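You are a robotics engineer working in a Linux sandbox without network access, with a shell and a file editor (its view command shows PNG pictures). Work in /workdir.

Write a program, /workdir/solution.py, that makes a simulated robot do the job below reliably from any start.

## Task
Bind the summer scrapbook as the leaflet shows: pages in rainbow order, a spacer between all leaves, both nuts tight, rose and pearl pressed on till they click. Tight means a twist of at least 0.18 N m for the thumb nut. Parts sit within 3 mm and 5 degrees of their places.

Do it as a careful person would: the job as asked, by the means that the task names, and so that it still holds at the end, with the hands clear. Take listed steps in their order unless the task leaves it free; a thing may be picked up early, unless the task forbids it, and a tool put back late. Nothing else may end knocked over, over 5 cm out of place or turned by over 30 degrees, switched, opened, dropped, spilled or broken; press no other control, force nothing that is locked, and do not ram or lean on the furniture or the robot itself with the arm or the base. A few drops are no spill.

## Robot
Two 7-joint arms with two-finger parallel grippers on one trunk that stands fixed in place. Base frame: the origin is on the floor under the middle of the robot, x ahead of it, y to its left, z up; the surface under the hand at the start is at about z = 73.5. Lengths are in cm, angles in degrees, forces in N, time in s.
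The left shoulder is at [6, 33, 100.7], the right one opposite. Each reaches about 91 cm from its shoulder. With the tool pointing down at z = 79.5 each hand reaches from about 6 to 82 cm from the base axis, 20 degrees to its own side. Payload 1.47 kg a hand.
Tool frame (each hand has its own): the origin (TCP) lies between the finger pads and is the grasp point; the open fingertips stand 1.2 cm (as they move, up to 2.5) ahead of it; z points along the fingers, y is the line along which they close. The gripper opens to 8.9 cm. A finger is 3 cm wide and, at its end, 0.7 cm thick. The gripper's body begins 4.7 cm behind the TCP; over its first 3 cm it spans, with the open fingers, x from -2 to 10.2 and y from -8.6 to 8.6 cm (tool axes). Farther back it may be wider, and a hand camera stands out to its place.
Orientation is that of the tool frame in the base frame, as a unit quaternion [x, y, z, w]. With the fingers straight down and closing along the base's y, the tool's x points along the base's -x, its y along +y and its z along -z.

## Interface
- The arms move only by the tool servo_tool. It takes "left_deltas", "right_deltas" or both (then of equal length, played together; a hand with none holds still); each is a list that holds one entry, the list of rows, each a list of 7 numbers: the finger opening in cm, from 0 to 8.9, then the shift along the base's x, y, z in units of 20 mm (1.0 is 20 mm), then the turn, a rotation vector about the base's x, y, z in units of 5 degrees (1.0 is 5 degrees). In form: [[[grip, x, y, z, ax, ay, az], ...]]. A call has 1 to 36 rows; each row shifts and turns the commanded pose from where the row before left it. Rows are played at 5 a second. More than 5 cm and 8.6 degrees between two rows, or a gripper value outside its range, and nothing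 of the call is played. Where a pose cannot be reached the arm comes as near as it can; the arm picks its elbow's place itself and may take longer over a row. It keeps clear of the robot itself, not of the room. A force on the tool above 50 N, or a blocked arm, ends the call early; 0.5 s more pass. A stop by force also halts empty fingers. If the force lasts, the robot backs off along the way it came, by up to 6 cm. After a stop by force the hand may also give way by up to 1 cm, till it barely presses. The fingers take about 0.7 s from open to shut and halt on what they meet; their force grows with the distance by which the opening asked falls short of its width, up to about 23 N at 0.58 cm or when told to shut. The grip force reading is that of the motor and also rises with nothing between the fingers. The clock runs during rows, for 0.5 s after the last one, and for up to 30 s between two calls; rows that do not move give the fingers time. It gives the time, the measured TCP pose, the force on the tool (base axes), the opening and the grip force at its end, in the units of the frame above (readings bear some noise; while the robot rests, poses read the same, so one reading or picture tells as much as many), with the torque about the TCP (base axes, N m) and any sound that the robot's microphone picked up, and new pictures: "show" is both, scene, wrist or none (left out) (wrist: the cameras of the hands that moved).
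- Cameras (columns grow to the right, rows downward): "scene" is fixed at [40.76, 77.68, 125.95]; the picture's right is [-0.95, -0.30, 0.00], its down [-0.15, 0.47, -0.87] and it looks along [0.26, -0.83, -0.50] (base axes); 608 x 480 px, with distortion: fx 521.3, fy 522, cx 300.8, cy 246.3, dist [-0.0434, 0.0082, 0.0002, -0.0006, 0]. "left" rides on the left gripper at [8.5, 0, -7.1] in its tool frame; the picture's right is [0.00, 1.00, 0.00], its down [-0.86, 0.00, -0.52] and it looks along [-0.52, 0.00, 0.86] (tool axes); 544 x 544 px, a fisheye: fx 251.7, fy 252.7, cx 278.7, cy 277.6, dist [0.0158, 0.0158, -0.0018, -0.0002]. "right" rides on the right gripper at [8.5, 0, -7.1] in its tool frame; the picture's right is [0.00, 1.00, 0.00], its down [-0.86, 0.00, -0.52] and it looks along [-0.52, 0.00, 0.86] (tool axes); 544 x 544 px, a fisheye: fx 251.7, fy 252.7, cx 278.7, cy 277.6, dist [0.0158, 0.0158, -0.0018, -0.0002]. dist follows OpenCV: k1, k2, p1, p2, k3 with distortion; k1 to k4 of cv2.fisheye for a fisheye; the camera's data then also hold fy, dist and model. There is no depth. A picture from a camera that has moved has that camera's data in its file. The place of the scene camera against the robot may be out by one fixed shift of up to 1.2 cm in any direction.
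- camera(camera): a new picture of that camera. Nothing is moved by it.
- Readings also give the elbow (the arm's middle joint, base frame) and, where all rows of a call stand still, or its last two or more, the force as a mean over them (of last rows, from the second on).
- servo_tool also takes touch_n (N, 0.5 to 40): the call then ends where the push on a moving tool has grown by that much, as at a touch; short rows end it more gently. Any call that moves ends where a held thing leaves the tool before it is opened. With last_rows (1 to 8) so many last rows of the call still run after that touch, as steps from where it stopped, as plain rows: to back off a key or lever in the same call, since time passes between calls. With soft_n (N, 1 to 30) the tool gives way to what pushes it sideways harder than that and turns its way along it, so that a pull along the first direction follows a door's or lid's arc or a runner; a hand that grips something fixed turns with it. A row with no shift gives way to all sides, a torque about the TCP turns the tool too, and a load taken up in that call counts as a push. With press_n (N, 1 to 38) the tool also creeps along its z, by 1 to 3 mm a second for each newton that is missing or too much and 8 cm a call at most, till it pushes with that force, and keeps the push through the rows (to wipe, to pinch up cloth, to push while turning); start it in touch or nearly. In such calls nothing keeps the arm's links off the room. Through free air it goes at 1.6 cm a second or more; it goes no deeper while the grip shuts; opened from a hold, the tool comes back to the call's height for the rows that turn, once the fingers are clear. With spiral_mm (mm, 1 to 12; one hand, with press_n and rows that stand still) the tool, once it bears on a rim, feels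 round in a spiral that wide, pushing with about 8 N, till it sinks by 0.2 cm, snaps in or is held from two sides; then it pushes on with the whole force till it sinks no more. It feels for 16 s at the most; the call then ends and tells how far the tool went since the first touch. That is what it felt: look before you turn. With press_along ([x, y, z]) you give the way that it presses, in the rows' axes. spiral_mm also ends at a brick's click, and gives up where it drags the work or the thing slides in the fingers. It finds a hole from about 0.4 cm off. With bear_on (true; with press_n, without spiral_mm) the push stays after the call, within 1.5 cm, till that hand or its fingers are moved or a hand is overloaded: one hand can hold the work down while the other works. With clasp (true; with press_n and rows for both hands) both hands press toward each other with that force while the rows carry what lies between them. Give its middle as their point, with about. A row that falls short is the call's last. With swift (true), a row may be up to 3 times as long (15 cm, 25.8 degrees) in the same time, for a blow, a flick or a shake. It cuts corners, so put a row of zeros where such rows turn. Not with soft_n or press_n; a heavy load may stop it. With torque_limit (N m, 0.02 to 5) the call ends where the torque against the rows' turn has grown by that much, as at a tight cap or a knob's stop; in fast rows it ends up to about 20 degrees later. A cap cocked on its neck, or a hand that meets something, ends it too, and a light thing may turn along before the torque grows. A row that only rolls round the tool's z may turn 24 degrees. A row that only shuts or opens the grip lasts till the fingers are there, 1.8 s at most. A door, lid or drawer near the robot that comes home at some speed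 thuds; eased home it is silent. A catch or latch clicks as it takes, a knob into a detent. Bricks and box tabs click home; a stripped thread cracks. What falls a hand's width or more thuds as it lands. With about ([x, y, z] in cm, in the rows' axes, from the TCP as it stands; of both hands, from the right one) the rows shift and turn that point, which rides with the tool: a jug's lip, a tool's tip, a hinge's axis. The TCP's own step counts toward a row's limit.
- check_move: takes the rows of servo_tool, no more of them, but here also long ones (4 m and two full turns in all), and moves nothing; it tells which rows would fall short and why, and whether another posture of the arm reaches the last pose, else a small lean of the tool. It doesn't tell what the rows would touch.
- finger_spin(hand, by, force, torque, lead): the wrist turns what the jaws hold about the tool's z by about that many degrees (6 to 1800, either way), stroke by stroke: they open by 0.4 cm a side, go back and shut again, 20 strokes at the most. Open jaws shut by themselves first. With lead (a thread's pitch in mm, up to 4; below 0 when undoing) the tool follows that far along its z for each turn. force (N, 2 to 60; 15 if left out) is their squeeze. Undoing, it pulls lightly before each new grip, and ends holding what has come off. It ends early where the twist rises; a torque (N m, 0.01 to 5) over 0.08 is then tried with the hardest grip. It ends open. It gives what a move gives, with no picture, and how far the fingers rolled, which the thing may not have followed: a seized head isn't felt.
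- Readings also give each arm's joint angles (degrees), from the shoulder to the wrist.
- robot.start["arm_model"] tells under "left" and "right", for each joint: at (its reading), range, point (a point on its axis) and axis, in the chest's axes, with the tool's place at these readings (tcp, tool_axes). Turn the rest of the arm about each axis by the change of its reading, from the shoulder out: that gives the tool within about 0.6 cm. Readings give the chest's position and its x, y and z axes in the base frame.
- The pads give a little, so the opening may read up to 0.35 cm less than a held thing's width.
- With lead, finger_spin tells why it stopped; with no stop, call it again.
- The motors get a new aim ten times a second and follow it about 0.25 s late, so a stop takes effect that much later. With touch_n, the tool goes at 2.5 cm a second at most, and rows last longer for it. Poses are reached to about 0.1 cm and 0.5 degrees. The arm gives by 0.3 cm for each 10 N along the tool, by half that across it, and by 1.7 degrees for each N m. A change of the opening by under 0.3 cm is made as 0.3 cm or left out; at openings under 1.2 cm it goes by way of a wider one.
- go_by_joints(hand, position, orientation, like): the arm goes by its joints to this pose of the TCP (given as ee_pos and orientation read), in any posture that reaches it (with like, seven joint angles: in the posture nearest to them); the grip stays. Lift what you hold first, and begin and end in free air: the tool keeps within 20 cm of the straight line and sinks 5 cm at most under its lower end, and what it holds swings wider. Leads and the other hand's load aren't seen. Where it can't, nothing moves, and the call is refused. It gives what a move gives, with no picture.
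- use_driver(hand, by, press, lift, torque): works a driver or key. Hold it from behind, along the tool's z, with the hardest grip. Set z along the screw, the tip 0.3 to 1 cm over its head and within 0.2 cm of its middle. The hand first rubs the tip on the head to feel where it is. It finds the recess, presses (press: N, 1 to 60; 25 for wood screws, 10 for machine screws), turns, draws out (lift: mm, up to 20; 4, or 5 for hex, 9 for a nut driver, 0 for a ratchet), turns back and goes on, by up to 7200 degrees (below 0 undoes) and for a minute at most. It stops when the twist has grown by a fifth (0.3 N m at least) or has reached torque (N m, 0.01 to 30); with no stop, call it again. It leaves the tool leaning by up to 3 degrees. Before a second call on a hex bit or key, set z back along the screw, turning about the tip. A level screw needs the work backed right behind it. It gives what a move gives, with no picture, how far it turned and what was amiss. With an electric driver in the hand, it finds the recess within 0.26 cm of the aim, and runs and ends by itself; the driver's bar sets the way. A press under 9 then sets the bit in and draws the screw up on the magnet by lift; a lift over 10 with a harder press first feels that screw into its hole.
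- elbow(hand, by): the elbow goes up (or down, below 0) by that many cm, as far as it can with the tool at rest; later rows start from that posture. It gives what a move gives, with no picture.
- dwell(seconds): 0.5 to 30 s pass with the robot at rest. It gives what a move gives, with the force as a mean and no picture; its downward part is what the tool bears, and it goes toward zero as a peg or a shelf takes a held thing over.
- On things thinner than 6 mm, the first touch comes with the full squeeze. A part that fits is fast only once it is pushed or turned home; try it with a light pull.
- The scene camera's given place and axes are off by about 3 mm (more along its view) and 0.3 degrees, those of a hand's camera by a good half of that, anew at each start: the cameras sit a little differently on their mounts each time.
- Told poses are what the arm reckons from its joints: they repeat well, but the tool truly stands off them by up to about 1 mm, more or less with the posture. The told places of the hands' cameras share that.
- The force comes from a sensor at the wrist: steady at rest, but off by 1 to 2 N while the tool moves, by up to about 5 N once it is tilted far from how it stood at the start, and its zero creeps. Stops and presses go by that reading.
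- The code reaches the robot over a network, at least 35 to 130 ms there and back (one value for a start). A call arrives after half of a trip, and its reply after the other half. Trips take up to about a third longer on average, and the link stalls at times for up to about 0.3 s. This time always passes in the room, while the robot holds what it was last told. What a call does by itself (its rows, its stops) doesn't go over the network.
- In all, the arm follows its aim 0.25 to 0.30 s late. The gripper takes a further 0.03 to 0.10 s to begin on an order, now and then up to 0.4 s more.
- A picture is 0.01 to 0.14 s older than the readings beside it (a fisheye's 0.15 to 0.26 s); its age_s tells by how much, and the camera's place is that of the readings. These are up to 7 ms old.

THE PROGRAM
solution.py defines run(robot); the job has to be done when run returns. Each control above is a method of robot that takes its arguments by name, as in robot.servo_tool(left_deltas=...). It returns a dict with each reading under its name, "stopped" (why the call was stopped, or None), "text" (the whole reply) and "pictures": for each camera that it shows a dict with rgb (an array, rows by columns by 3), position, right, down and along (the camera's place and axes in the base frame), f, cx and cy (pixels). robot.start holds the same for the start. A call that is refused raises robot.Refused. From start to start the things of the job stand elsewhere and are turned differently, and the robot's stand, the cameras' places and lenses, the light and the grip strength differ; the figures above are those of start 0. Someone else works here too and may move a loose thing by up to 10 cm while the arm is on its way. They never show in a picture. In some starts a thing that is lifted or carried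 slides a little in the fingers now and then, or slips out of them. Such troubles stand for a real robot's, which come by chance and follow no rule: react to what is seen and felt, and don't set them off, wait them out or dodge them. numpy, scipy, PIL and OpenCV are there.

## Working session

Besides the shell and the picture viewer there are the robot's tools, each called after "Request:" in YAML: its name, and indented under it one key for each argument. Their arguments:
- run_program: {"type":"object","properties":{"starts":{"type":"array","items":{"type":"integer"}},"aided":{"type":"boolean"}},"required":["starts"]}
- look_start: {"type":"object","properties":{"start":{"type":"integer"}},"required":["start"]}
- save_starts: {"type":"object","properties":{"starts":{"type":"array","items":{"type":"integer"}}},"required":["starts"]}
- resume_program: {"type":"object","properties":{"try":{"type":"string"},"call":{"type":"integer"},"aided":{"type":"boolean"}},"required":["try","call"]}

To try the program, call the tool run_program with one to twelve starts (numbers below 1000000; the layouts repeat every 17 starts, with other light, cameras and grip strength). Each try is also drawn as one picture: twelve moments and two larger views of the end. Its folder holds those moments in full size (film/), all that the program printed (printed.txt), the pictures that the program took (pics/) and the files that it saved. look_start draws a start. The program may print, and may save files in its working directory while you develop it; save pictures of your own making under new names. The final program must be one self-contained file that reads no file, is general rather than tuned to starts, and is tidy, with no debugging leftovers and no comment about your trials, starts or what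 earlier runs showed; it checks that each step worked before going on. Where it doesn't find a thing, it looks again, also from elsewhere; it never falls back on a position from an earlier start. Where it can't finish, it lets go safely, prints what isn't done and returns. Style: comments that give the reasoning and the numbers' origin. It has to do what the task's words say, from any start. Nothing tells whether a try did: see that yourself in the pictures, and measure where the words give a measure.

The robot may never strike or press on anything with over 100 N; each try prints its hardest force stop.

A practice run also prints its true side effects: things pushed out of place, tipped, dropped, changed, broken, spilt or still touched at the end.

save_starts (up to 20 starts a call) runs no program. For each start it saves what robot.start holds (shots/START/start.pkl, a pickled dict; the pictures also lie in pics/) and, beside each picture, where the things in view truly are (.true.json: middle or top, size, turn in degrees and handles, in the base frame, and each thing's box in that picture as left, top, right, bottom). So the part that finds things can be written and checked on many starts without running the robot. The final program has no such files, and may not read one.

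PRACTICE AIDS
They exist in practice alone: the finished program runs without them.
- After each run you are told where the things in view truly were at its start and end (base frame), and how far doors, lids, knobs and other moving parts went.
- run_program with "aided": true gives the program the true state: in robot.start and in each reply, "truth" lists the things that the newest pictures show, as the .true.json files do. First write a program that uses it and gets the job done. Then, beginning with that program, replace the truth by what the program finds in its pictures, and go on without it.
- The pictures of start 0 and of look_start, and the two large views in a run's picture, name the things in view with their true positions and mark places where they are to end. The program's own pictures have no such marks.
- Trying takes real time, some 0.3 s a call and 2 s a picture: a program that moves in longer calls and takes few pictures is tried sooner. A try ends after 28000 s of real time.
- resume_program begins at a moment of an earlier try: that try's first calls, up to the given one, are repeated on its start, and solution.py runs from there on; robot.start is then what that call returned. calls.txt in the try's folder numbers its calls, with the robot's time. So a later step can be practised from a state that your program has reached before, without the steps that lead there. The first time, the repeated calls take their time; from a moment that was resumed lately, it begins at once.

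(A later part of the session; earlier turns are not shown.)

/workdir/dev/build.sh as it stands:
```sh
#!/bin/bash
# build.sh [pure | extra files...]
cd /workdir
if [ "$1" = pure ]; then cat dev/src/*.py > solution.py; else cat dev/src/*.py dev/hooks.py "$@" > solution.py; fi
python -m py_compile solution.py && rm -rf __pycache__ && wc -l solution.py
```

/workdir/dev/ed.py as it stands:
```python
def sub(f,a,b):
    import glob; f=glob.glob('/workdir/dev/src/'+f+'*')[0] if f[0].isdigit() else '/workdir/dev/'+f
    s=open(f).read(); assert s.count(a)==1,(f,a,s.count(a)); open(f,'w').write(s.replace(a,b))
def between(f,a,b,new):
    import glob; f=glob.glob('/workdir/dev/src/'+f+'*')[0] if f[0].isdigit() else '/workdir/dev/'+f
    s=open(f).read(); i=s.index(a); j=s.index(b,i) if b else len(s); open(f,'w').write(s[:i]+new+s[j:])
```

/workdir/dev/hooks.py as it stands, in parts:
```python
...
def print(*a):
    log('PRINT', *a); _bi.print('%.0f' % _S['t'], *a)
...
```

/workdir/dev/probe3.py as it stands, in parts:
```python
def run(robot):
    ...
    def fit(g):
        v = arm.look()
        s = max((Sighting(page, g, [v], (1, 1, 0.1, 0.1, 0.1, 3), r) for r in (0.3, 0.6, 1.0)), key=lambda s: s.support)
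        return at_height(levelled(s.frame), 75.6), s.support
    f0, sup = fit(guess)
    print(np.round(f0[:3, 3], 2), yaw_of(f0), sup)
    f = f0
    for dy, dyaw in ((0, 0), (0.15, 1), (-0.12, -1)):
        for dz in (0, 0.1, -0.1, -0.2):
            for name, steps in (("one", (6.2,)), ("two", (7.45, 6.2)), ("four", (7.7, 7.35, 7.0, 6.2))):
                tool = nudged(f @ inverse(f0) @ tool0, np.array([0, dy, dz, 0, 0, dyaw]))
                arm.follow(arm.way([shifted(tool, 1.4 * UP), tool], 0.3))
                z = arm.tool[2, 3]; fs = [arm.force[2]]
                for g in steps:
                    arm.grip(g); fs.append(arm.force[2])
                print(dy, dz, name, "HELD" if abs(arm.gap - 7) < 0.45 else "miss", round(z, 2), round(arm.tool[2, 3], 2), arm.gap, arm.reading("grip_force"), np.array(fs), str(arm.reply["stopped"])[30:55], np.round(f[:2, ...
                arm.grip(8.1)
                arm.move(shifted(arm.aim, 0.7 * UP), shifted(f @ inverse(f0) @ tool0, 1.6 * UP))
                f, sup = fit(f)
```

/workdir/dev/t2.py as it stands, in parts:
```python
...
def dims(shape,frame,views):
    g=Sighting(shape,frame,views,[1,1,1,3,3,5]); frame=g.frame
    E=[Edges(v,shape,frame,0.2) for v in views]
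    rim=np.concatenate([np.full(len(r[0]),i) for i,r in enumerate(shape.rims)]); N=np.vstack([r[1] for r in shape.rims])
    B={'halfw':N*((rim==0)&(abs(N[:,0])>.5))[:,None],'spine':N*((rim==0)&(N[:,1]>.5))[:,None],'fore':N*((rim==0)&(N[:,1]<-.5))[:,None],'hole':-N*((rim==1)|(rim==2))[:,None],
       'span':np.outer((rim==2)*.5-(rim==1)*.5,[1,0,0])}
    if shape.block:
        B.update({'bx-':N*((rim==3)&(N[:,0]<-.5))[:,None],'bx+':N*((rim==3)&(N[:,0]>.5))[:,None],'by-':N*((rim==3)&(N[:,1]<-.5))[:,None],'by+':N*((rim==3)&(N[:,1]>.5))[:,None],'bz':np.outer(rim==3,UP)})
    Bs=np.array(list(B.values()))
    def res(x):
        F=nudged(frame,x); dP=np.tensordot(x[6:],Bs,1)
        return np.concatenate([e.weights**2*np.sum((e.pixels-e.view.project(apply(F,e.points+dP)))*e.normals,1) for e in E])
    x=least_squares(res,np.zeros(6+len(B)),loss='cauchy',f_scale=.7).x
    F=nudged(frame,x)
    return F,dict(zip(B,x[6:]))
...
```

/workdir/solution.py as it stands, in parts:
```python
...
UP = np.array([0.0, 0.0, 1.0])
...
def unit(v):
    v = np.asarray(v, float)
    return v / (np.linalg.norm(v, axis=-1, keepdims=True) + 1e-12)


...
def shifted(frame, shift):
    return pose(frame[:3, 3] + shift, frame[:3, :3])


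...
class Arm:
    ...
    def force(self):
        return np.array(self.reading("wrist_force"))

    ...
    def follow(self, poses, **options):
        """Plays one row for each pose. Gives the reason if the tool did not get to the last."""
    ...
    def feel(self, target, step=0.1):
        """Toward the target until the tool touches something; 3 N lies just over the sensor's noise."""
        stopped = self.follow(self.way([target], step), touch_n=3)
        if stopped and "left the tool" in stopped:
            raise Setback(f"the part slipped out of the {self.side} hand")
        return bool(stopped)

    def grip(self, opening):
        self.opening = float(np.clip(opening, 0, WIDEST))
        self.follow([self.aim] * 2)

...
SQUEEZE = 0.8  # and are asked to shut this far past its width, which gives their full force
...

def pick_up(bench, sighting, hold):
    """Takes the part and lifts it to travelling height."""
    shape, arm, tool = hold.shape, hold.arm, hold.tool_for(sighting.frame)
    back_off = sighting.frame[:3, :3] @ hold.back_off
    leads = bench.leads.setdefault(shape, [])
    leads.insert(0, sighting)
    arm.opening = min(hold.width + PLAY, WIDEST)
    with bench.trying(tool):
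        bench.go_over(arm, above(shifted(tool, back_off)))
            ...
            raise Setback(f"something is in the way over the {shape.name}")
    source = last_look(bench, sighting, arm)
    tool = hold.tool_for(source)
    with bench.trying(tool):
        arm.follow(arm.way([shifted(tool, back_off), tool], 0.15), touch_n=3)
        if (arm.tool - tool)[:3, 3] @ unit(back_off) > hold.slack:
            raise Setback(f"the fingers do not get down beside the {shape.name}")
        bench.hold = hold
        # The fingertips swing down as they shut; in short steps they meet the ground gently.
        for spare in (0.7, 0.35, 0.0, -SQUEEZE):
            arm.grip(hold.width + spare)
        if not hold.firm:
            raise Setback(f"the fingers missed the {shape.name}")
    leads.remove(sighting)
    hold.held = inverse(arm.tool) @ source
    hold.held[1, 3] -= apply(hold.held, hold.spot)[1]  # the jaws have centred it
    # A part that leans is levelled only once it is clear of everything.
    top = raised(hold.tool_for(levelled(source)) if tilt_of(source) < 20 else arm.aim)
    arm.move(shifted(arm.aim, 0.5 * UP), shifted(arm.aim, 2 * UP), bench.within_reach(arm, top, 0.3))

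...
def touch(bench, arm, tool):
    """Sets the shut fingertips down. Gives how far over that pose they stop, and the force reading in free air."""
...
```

```bash
cd /workdir; grep -n -A14 "hold direct_hold<fetch red page" runs/044_start119/log.txt | cut -c1-230 | head -24; python - <<'E'
import glob,re,numpy as np,collections
rows=[]
for f in sorted(glob.glob('runs/04[2-4]_*/log.txt')):
    L=open(f).read().split('\n'); cur=None
    for i,l in enumerate(L):
        m=re.search(r'hold direct_hold<fetch (.*?) (left|right) w ([\d.]+).*from \[(.*?)\] \[(.*?)\]',l)
        if m:
            att=np.array(m[5].split(),float); cur=dict(f=f[5:17],n=m[1],arm=m[2],w=float(m[3]),lean=np.hypot(*att[:2]),slip=None,stop=False); rows.append(cur)
        if cur is None: continue
        m=re.search(r'#\d+ [LR] (\S+)\s+\[(.*?)\].* F \[(.*?)\].*gap ([\d.]+) ([\d.]+)',l)
        if m:
            z=float(m[2].split()[2]);F=float(m[3].split(',')[2])
            if m[1].startswith('command<pick_up'): cur.update(z0=z,F0=F,stop='STOP' in l)
            if m[1].startswith('command<grip') and 'z0' in cur and 'z1' not in cur: cur.update(z1=z,F1=F,gap=float(m[4]),g=float(m[5]))
        if 'left the tool' in l and 'PRINT' not in l and cur['slip'] is None: cur['slip']=l[7:60]
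leaf=[r for r in rows if ('page' in r['n'] or 'cover' in r['n']) and 'z1' in r]
d=np.array([r['F1']-r['F0'] for r in leaf]); dz=np.array([r['z1']-r['z0'] for r in leaf])
print(len(leaf),'dF pct',np.percentile(d,[0,10,25,50,75,90,100]).round(1),'dz',np.percentile(dz,[0,10,25,50,75,90,100]).round(2),'stops',sum(r['stop'] for r in leaf))
for lo,hi in ((0,1),(1,5),(5,12),(12,40)):
    s=[r['F1']-r['F0'] for r in leaf if lo<=r['lean']<hi]
    if s: print(lo,hi,len(s),np.percentile(s,[10,50,90]).round(1))
print(collections.Counter(r['n'].split()[-1] for r in rows if 'z1' in r))
for r in rows:
    if r['slip']: print(r)
E
```

```text
112: 137.2   hold direct_hold<fetch red page left w 7.00 cost 3.7+0.5  from [53.38 27.58 77.42] [ 0. -3.  0.] to [66.19 -4.82 77.51] [ 0. -3.  0.] tilt 0>0 0.0s
113- 138.8 #63 L command<move  [53.44 27.61 86.77] rv[ 0.2 -2.9] yaw -0.0 e[ 8.4  -2.46 -0.05][ 0.2 -3.   4.4] F [0.0, 0.2, -0.2] Tz 0.01 gap 8.09 0.0   
114- 142.7 #64 L command<feel  [53.45 27.62 78.88] rv[ 0.2 -2.9] yaw -0.0 e[ 0.    0.01 -7.92][ 0.1  0.1 -0.1] F [0.3, -0.3, -0.1] Tz 0.0 gap 8.09 0.1   
115- 142.7   look v022 look<last_look
116- 142.7     fit17 red page last_look<pick_up [22] [53.44 34.51 75.5 ] rv[-0.1 -0.2] yaw 0.3 d [-0.    0.03 -0.01] [-0.1 -0.2  0. ] sup 0.98 weak 0.96 vis 0.80 paint 0.87
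117- 142.7     fit18 red page last_look<pick_up [21, 22] [53.44 34.49 75.52] rv[ 0.  -0.2] yaw 0.3 d [-0.01  0.01  0.  ] [ 0.  -0.2  0. ] sup 0.98 weak 0.97 vis 0.90 paint 0.92
118- 145.7 #66 L command<pick_up  [53.49 27.62 77.56] rv[ 0.2 -2.9] yaw -0.0 e[ 0.04  0.01 -1.34][ 0.2  0.1 -0.3] F [0.1, 0.2, 0.0] Tz 0.0 gap 8.09 0.0   
119- 147.0 #67 L command<grip  [53.48 27.63 77.55] rv[ 0.2 -2.9] yaw -0.0 e[0.03 0.01 0.05][ 0.2  0.1 -0.3] F [0.3, 0.0, -0.3] Tz 0.01 gap 7.0 22.1   
120- 149.0 #68 L command<move  [53.45 27.58 86.91] rv[ 0.1 -2.9] yaw -0.0 e[ 0.   -0.04  9.41][ 0.1  0.1 -0.3] F [0.5, 0.0, -0.4] Tz 0.01 gap 7.0 22.0   
121- 152.1 #69 L command<move  [56.83 -1.33 86.81] rv[ 0.2 -2.9] yaw -0.0 e[  3.37 -28.93  -0.05][ 0.1 -0.   0. ] F [0.2, 0.1, -0.5] Tz 0.01 gap 7.0 22.1   
122- 152.1   look v023 look_past<sight_goal
123- 152.1     fit19 red page remeasure<sight_goal [23] [-0.07 -6.87  1.98] rv[-0.3 -2.9] yaw -0.1 d [ 0.01  0.03 -0.  ] [-0.1  0.   0.2] sup 0.96 weak 0.90 vis 0.56 paint 0.86
124- 152.1     fit20 red page remeasure<sight_goal [23] [-0.06 -6.87  1.99] rv[-0.3 -2.8] yaw -0.1 d [ 0.01  0.03 -0.  ] [-0.1  0.   0.2] sup 0.97 weak 0.95 vis 0.56 paint 0.86
125- 152.1     fit21 red page remeasure<sight_goal [23] [-0.06 -6.87  1.99] rv[-0.3 -2.8] yaw -0.1 d [ 0.01  0.03 -0.  ] [-0.1  0.   0.2] sup 0.97 weak 0.95 vis 0.56 paint 0.86
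126- 152.1     fit22 red page remeasure<sight_goal [23] [-0.06 -6.87  1.99] rv[-0.3 -2.8] yaw -0.1 d [ 0.01  0.03 -0.  ] [-0.1  0.   0.2] sup 0.97 weak 0.95 vis 0.56 paint 0.86
186 dF pct [-0.3  0.   0.1  0.4  2.4  3.1  6.2] dz [-0.02  0.01  0.02  0.05  0.09  0.12  0.26] stops 0
0 1 142 [0.  0.4 3.1]
1 5 19 [-0.   0.4  3.1]
5 12 16 [0.2 1.  2.9]
12 40 9 [-0.1  0.1  2.6]
Counter({'spacer': 186, 'page': 156, 'nut': 53, 'bar': 36, 'rose': 32, 'cover': 30, 'pearl': 27})
{'f': '043_start100', 'n': 'orange page', 'arm': 'right', 'w': 7.0, 'lean': np.float64(0.0), 'slip': '#116 R command<move  [ 53.65 -26.43  86.79] rv[ 0.1 -', 'stop': False, 'z0': 77.47, 'F0': -0.2, 'z1': 77.49, 'F1': 0.0, 'gap': 7.0, 'g': 21.2}
{'f': '043_start100', 'n': 'blue page', 'arm': 'right', 'w': 7.0, 'lean': np.float64(0.0), 'slip': '#290 R command<move  [ 52.88 -10.08  86.77] rv[-0.  -', 'stop': False, 'z0': 77.44, 'F0': 0.1, 'z1': 77.48, 'F1': 0.4, 'gap': 7.0, 'g': 21.5}
{'f': '043_start102', 'n': 'red page', 'arm': 'left', 'w': 7.0, 'lean': np.float64(0.0), 'slip': '#71 L command<move  [66.3  -4.66 84.84] rv[-0.2 -0.1]', 'stop': False, 'z0': 77.42, 'F0': 0.2, 'z1': 77.44, 'F1': 0.1, 'gap': 6.99, 'g': 19.7}
{'f': '043_start102', 'n': 'front cover', 'arm': 'right', 'w': 6.3, 'lean': np.float64(10.816653826391969), 'slip': '#407 R command<move  [ 73.02 -17.04  86.61] rv[8.5 0.', 'stop': False, 'z0': 77.63, 'F0': 0.3, 'z1': 77.66, 'F1': 0.4, 'gap': 6.22, 'g': 19.9}
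{'f': '043_start103', 'n': 'green page', 'arm': 'right', 'w': 7.0, 'lean': np.float64(0.0), 'slip': '#240 R command<move  [66.23  0.07 84.84] rv[-0.3 -0.5', 'stop': False, 'z0': 77.22, 'F0': 0.4, 'z1': 77.33, 'F1': 3.3, 'gap': 6.99, 'g': 27.0}
{'f': '043_start103', 'n': 'binding bar', 'arm': 'right', 'w': 1.6, 'lean': np.float64(3.1622776601683795), 'slip': '#473 R command<feel  [ 57.98 -22.57  85.35] rv[-0.1  ', 'stop': False, 'z0': 76.83, 'F0': 0.6, 'z1': 76.85, 'F1': 0.9, 'gap': 1.6, 'g': 20.6}
{'f': '043_start105', 'n': 'front cover', 'arm': 'right', 'w': 6.3, 'lean': np.float64(0.0), 'slip': '#431 R command<move  [ 68.57 -26.53  85.61] rv[-0.1 -', 'stop': False, 'z0': 77.71, 'F0': -0.1, 'z1': 77.71, 'F1': -0.1, 'gap': 6.19, 'g': 27.0}
{'f': '044_start121', 'n': 'front cover', 'arm': 'right', 'w': 6.3, 'lean': np.float64(5.830951894845301), 'slip': '#352 R command<move  [ 74.   -21.6   86.85] rv[ 2.7 -', 'stop': False, 'z0': 77.37, 'F0': -0.6, 'z1': 77.5, 'F1': 2.1, 'gap': 6.21, 'g': 22.5}
{'f': '044_start121', 'n': 'thumb nut', 'arm': 'left', 'w': 2.52, 'lean': np.float64(3.1622776601683795), 'slip': '#473 L command<move  [76.21 16.88 86.71] rv[ 1.5 -2.8', 'stop': False, 'z0': 77.2, 'F0': -0.1, 'z1': 77.24, 'F1': -0.2, 'gap': 2.56, 'g': 27.6}
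{'f': '044_start121', 'n': 'pearl', 'arm': 'right', 'w': 2.34, 'lean': np.float64(18.0), 'slip': '#781 R command<move  [ 69.19 -12.64  86.7 ] rv[  1.6 ', 'stop': False, 'z0': 77.45, 'F0': -0.8, 'z1': 77.54, 'F1': -0.6, 'gap': 2.4, 'g': 27.3}
{'f': '044_start124', 'n': 'spacer', 'arm': 'right', 'w': 1.6, 'lean': np.float64(0.0), 'slip': '#313 R command<move  [ 64.25 -33.08  86.93] rv[-0.1  ', 'stop': True, 'z0': 77.44, 'F0': 0.7, 'z1': 77.77, 'F1': 0.2, 'gap': 1.58, 'g': 20.1}
{'f': '044_start124', 'n': 'spacer', 'arm': 'right', 'w': 1.6, 'lean': np.float64(0.0), 'slip': '#482 R command<move  [ 58.25 -14.58  86.87] rv[-0.2  ', 'stop': False, 'z0': 76.95, 'F0': 0.7, 'z1': 76.96, 'F1': 0.5, 'gap': 1.58, 'g': 20.2}
{'f': '044_start124', 'n': 'thumb nut', 'arm': 'left', 'w': 2.52, 'lean': np.float64(2.8284271247461903), 'slip': '#629 L command<move  [62.3   1.22 86.86] rv[-1.2 -2.5', 'stop': False, 'z0': 77.27, 'F0': -0.7, 'z1': 77.29, 'F1': -0.5, 'gap': 2.57, 'g': 26.4}
{'f': '044_start124', 'n': 'pearl', 'arm': 'right', 'w': 2.34, 'lean': np.float64(0.0), 'slip': '#947 R command<move  [ 56.72 -21.88  86.87] rv[ 0. -0', 'stop': False, 'z0': 77.28, 'F0': 0.1, 'z1': 77.28, 'F1': 0.1, 'gap': 2.41, 'g': 21.7}
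{'f': '044_start125', 'n': 'spacer', 'arm': 'left', 'w': 1.6, 'lean': np.float64(15.0), 'slip': '#91 L command<move  [59.26 -8.58 86.74] rv[  0.5 -15.', 'stop': False, 'z0': 77.99, 'F0': 0.1, 'z1': 77.99, 'F1': 0.1, 'gap': 1.6, 'g': 24.6}
{'f': '044_start126', 'n': 'thumb nut', 'arm': 'left', 'w': 2.52, 'lean': np.float64(12.0), 'slip': '#413 L command<move  [65.44 -2.03 86.83] rv[ -4.9 -10', 'stop': False, 'z0': 77.49, 'F0': 0.6, 'z1': 77.58, 'F1': 2.7, 'gap': 2.57, 'g': 27.2}
{'f': '044_start129', 'n': 'spacer', 'arm': 'left', 'w': 1.6, 'lean': np.float64(9.0), 'slip': '#136 L command<move  [64.71  1.31 87.  ] rv[ 0.1 -9.1', 'stop': False, 'z0': 78.07, 'F0': 0.1, 'z1': 78.07, 'F1': 0.1, 'gap': 1.6, 'g': 21.5}
```

```bash
cd /workdir/dev && cp -r src src_bak8 && python - <<'E'
from ed import sub
sub('65','''        # The fingertips swing down as they shut; in short steps they meet the ground gently.
        for spare in (0.7, 0.35, 0.0, -SQUEEZE):
            arm.grip(hold.width + spare)
''','''        if shape.block:
            reach_foot(arm, hold.width, unit(back_off))
        arm.grip(hold.width - SQUEEZE)
''')
sub('65','''def pick_up(bench''','''def reach_foot(arm, width, normal):
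    """Sets the nearly shut fingertips on a leaf's face by touch. The camera can err by 2 mm in height,
    and from that far up they would ride over the block instead of gripping it."""
    arm.grip(width + 0.5)
    arm.feel(shifted(arm.aim, -0.4 * normal))
    arm.follow([shifted(arm.aim, 0.1 * normal)])  # they swing down by about as much as they shut


def pick_up(bench''')
s=open('probe3.py').read()
s=s.replace('for dz in (0, 0.1, -0.1, -0.2):','for dz in (0, 0.1, -0.1, -0.2, -0.3, -0.45, 0.05):').replace('(("one", (6.2,)), ("two", (7.45, 6.2)), ("four", (7.7, 7.35, 7.0, 6.2)))','(("foot", (6.2,)),)')
s=s.replace('''                for g in steps:''','''                reach_foot(arm, 7.0, UP); fs.append(arm.force[2])
                for g in steps:''')
open('probe4.py','w').write(s)
E
cd /workdir; cat dev/src/*.py dev/probe4.py > solution.py; python -m py_compile solution.py; rm -rf __pycache__
```

```text
(no output)
```

Request:
resume_program:
  try: "046_start155"
  call: 325

```text
start 155: the program ran to its end; ended at 845 s after 170 calls; force stops 0; side effects: none; picture: runs/051_start155/film.png
truly, at the start (base frame, cm): spacer strip middle [67.5, 29.1, 75.5], turned -90.0 degrees; scrapbook page middle [53.5, 23.6, 75.7], turned -90.0 degrees; spacer strip middle [67.5, 25.5, 75.5], turned -90.0 degrees; scrapbook page middle [53.5, -25.4, 75.7], turned -90.0 degrees; spacer strip middle [67.5, 21.9, 75.5], turned -90.0 degrees; scrapbook page middle [53.5, 7.6, 75.7], turned -90.0 degrees; spacer strip middle [67.5, 18.3, 75.5], turned -90.0 degrees; scrapbook page middle [53.5, -41.4, 75.7], turned -90.0 degrees; spacer strip middle [67.5, -38.9, 75.5], turned -90.0 degrees; scrapbook page middle [53.0, -8.9, 75.7],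 turned -90.0 degrees; spacer strip middle [67.5, -42.5, 75.5], turned -90.0 degrees; scrapbook page middle [66.3, 7.6, 75.7], turned -90.0 degrees; spacer strip middle [67.5, -46.1, 75.5], turned -90.0 degrees; scrapbook front cover middle [71.2, -28.9, 75.8], turned -3.0 degrees; binding bar middle [67.5, -35.3, 75.4], turned -90.0 degrees; thumb nut middle [76.5, 21.5, 75.1], turned -90.0 degrees
truly, at the end (base frame, cm): spacer strip middle [66.4, -3.1, 75.1], turned -90.0 degrees; scrapbook page middle [66.4, -9.0, 75.8], turned -90.0 degrees; spacer strip middle [66.4, -3.1, 75.9], turned -90.0 degrees; scrapbook page middle [66.4, -9.0, 76.6], turned -90.0 degrees; spacer strip middle [66.4, -3.1, 76.7], turned -90.0 degrees; scrapbook page middle [66.4, -9.0, 77.4], turned -90.0 degrees; spacer strip middle [66.4, -3.1, 77.5], turned -90.0 degrees; scrapbook page middle [66.4, -9.0, 78.2], turned -90.0 degrees; spacer strip middle [66.4, -3.1, 78.3], turned -90.0 degrees; scrapbook page middle [66.4, -9.0, 79.0], turned -90.0 degrees; spacer strip middle [66.4, -3.1, 79.1], turned -90.0 degrees; scrapbook page middle [66.4, 8.1, 75.7], turned -91.0 degrees; spacer strip middle [67.5, -46.2, 75.5], turned -90.0 degrees; scrapbook front cover middle [71.3, -29.0, 75.8], turned -3.0 degrees; binding bar middle [67.5, -35.4, 75.4], turned -90.0 degrees; thumb nut middle [76.5, 21.4, 75.1], turned -90.0 degrees
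[66.31 13.42 75.6 ] 0.056497303564492736 1.0
0 0 foot HELD 77.71 77.42 7.0 21.9 [-0.1 -0.1  2.2]  [66.31 13.42] 0.1 1.0
0 0.1 foot HELD 77.77 77.51 7.0 22.2 [ 0.  -0.1 -0.1]  [66.34 13.4 ] -0.1 1.0
0 -0.1 foot HELD 77.57 77.44 7.0 23.6 [-0.1  0.4  3.7]  [66.35 13.4 ] -0.2 1.0
0 -0.2 foot HELD 77.43 77.44 7.0 23.6 [-0.1  2.7  3.4]  [66.33 13.4 ] -0.3 1.0
0 -0.3 foot HELD 77.38 77.43 7.0 21.8 [-0.1 -0.3  1.8]  [66.34 13.39] -0.5 1.0
0 -0.45 foot HELD 77.24 77.43 7.0 21.4 [-0.2 -0.2  2.1]  [66.36 13.41] -0.3 1.0
0 0.05 foot HELD 77.71 77.44 7.0 21.9 [ 0.  -0.1  0.2]  [66.39 13.44] -0.4 1.0
0.15 0 foot HELD 77.71 77.44 7.0 21.7 [-0.4 -0.3 -0.1]  [66.38 13.36] -0.5 1.0
0.15 0.1 foot HELD 77.76 77.5 7.04 22.1 [-0.2 -0.5 -0.2]  [66.37 13.5 ] -0.3 1.0
0.15 -0.1 foot HELD 77.57 77.43 7.0 23.2 [0.2 0.6 2.2]  [66.43 13.62] -0.6 1.0
0.15 -0.2 foot HELD 77.48 77.46 7.04 21.8 [-0.1 -0.2  2. ]  [66.35 13.79] 0.1 1.0
0.15 -0.3 foot HELD 77.37 77.45 7.0 22.0 [-0.2  0.   2.1]  [66.33 14.  ] 0.4 1.0
0.15 -0.45 foot HELD 77.13 77.44 7.0 22.3 [-0.2 -0.2  4.5]  [66.21 14.26] 0.9 1.0
0.15 0.05 foot HELD 77.72 77.49 7.04 21.9 [-0.2  0.   1.7]  [66.14 14.46] 1.7 1.0
-0.12 0 foot HELD 77.68 77.44 7.04 22.3 [-0.1 -0.2  2.9]  [66.22 14.63] 1.6 1.0
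-0.12 0.1 foot HELD 77.82 77.49 7.07 21.6 [-0.2 -0.2 -0.1]  [66.26 14.56] 1.5 1.0
-0.12 -0.1 foot HELD 77.58 77.42 7.04 21.9 [-0.3  0.4  2.8]  [66.25 14.46] 1.6 1.0
-0.12 -0.2 foot HELD 77.5 77.44 7.04 22.2 [-0.2  0.6  2.8]  [66.3  14.36] 0.9 1.0
-0.12 -0.3 foot HELD 77.35 77.43 7.0 26.2 [-0.2  2.3  3.2]  [66.34 14.35] 0.7 1.0
-0.12 -0.45 foot HELD 77.22 77.41 7.04 21.8 [-0.4 -0.4  1.6]  [66.38 14.25] 0.1 1.0
-0.12 0.05 foot HELD 77.69 77.48 7.04 21.9 [-0.3 -0.5  1.5]  [66.38 14.16] 0.0 1.0
```

```bash
cd /workdir; cp dev/final_046.py solution.py
```

```text
(no output)
```

```bash
cd /workdir/dev && ./build.sh pure && cd /workdir && cp solution.py dev/final_052.py && awk 'length>120' solution.py | wc -l && diff dev/final_046.py solution.py
```

```text
1821 solution.py
0
1414a1415,1422
> def reach_foot(arm, width, normal):
>     """Sets the nearly shut fingertips on a leaf's face by touch. The camera can err by 2 mm in height,
>     and from that far up they would ride over the block instead of gripping it."""
>     arm.grip(width + 0.5)
>     arm.feel(shifted(arm.aim, -0.4 * normal))
>     arm.follow([shifted(arm.aim, 0.1 * normal)])  # they swing down by about as much as they shut
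> 
> 
1433,1435c1441,1443
<         # The fingertips swing down as they shut; in short steps they meet the ground gently.
<         for spare in (0.7, 0.35, 0.0, -SQUEEZE):
<             arm.grip(hold.width + spare)
---
>         if shape.block:
>             reach_foot(arm, hold.width, unit(back_off))
>         arm.grip(hold.width - SQUEEZE)
```

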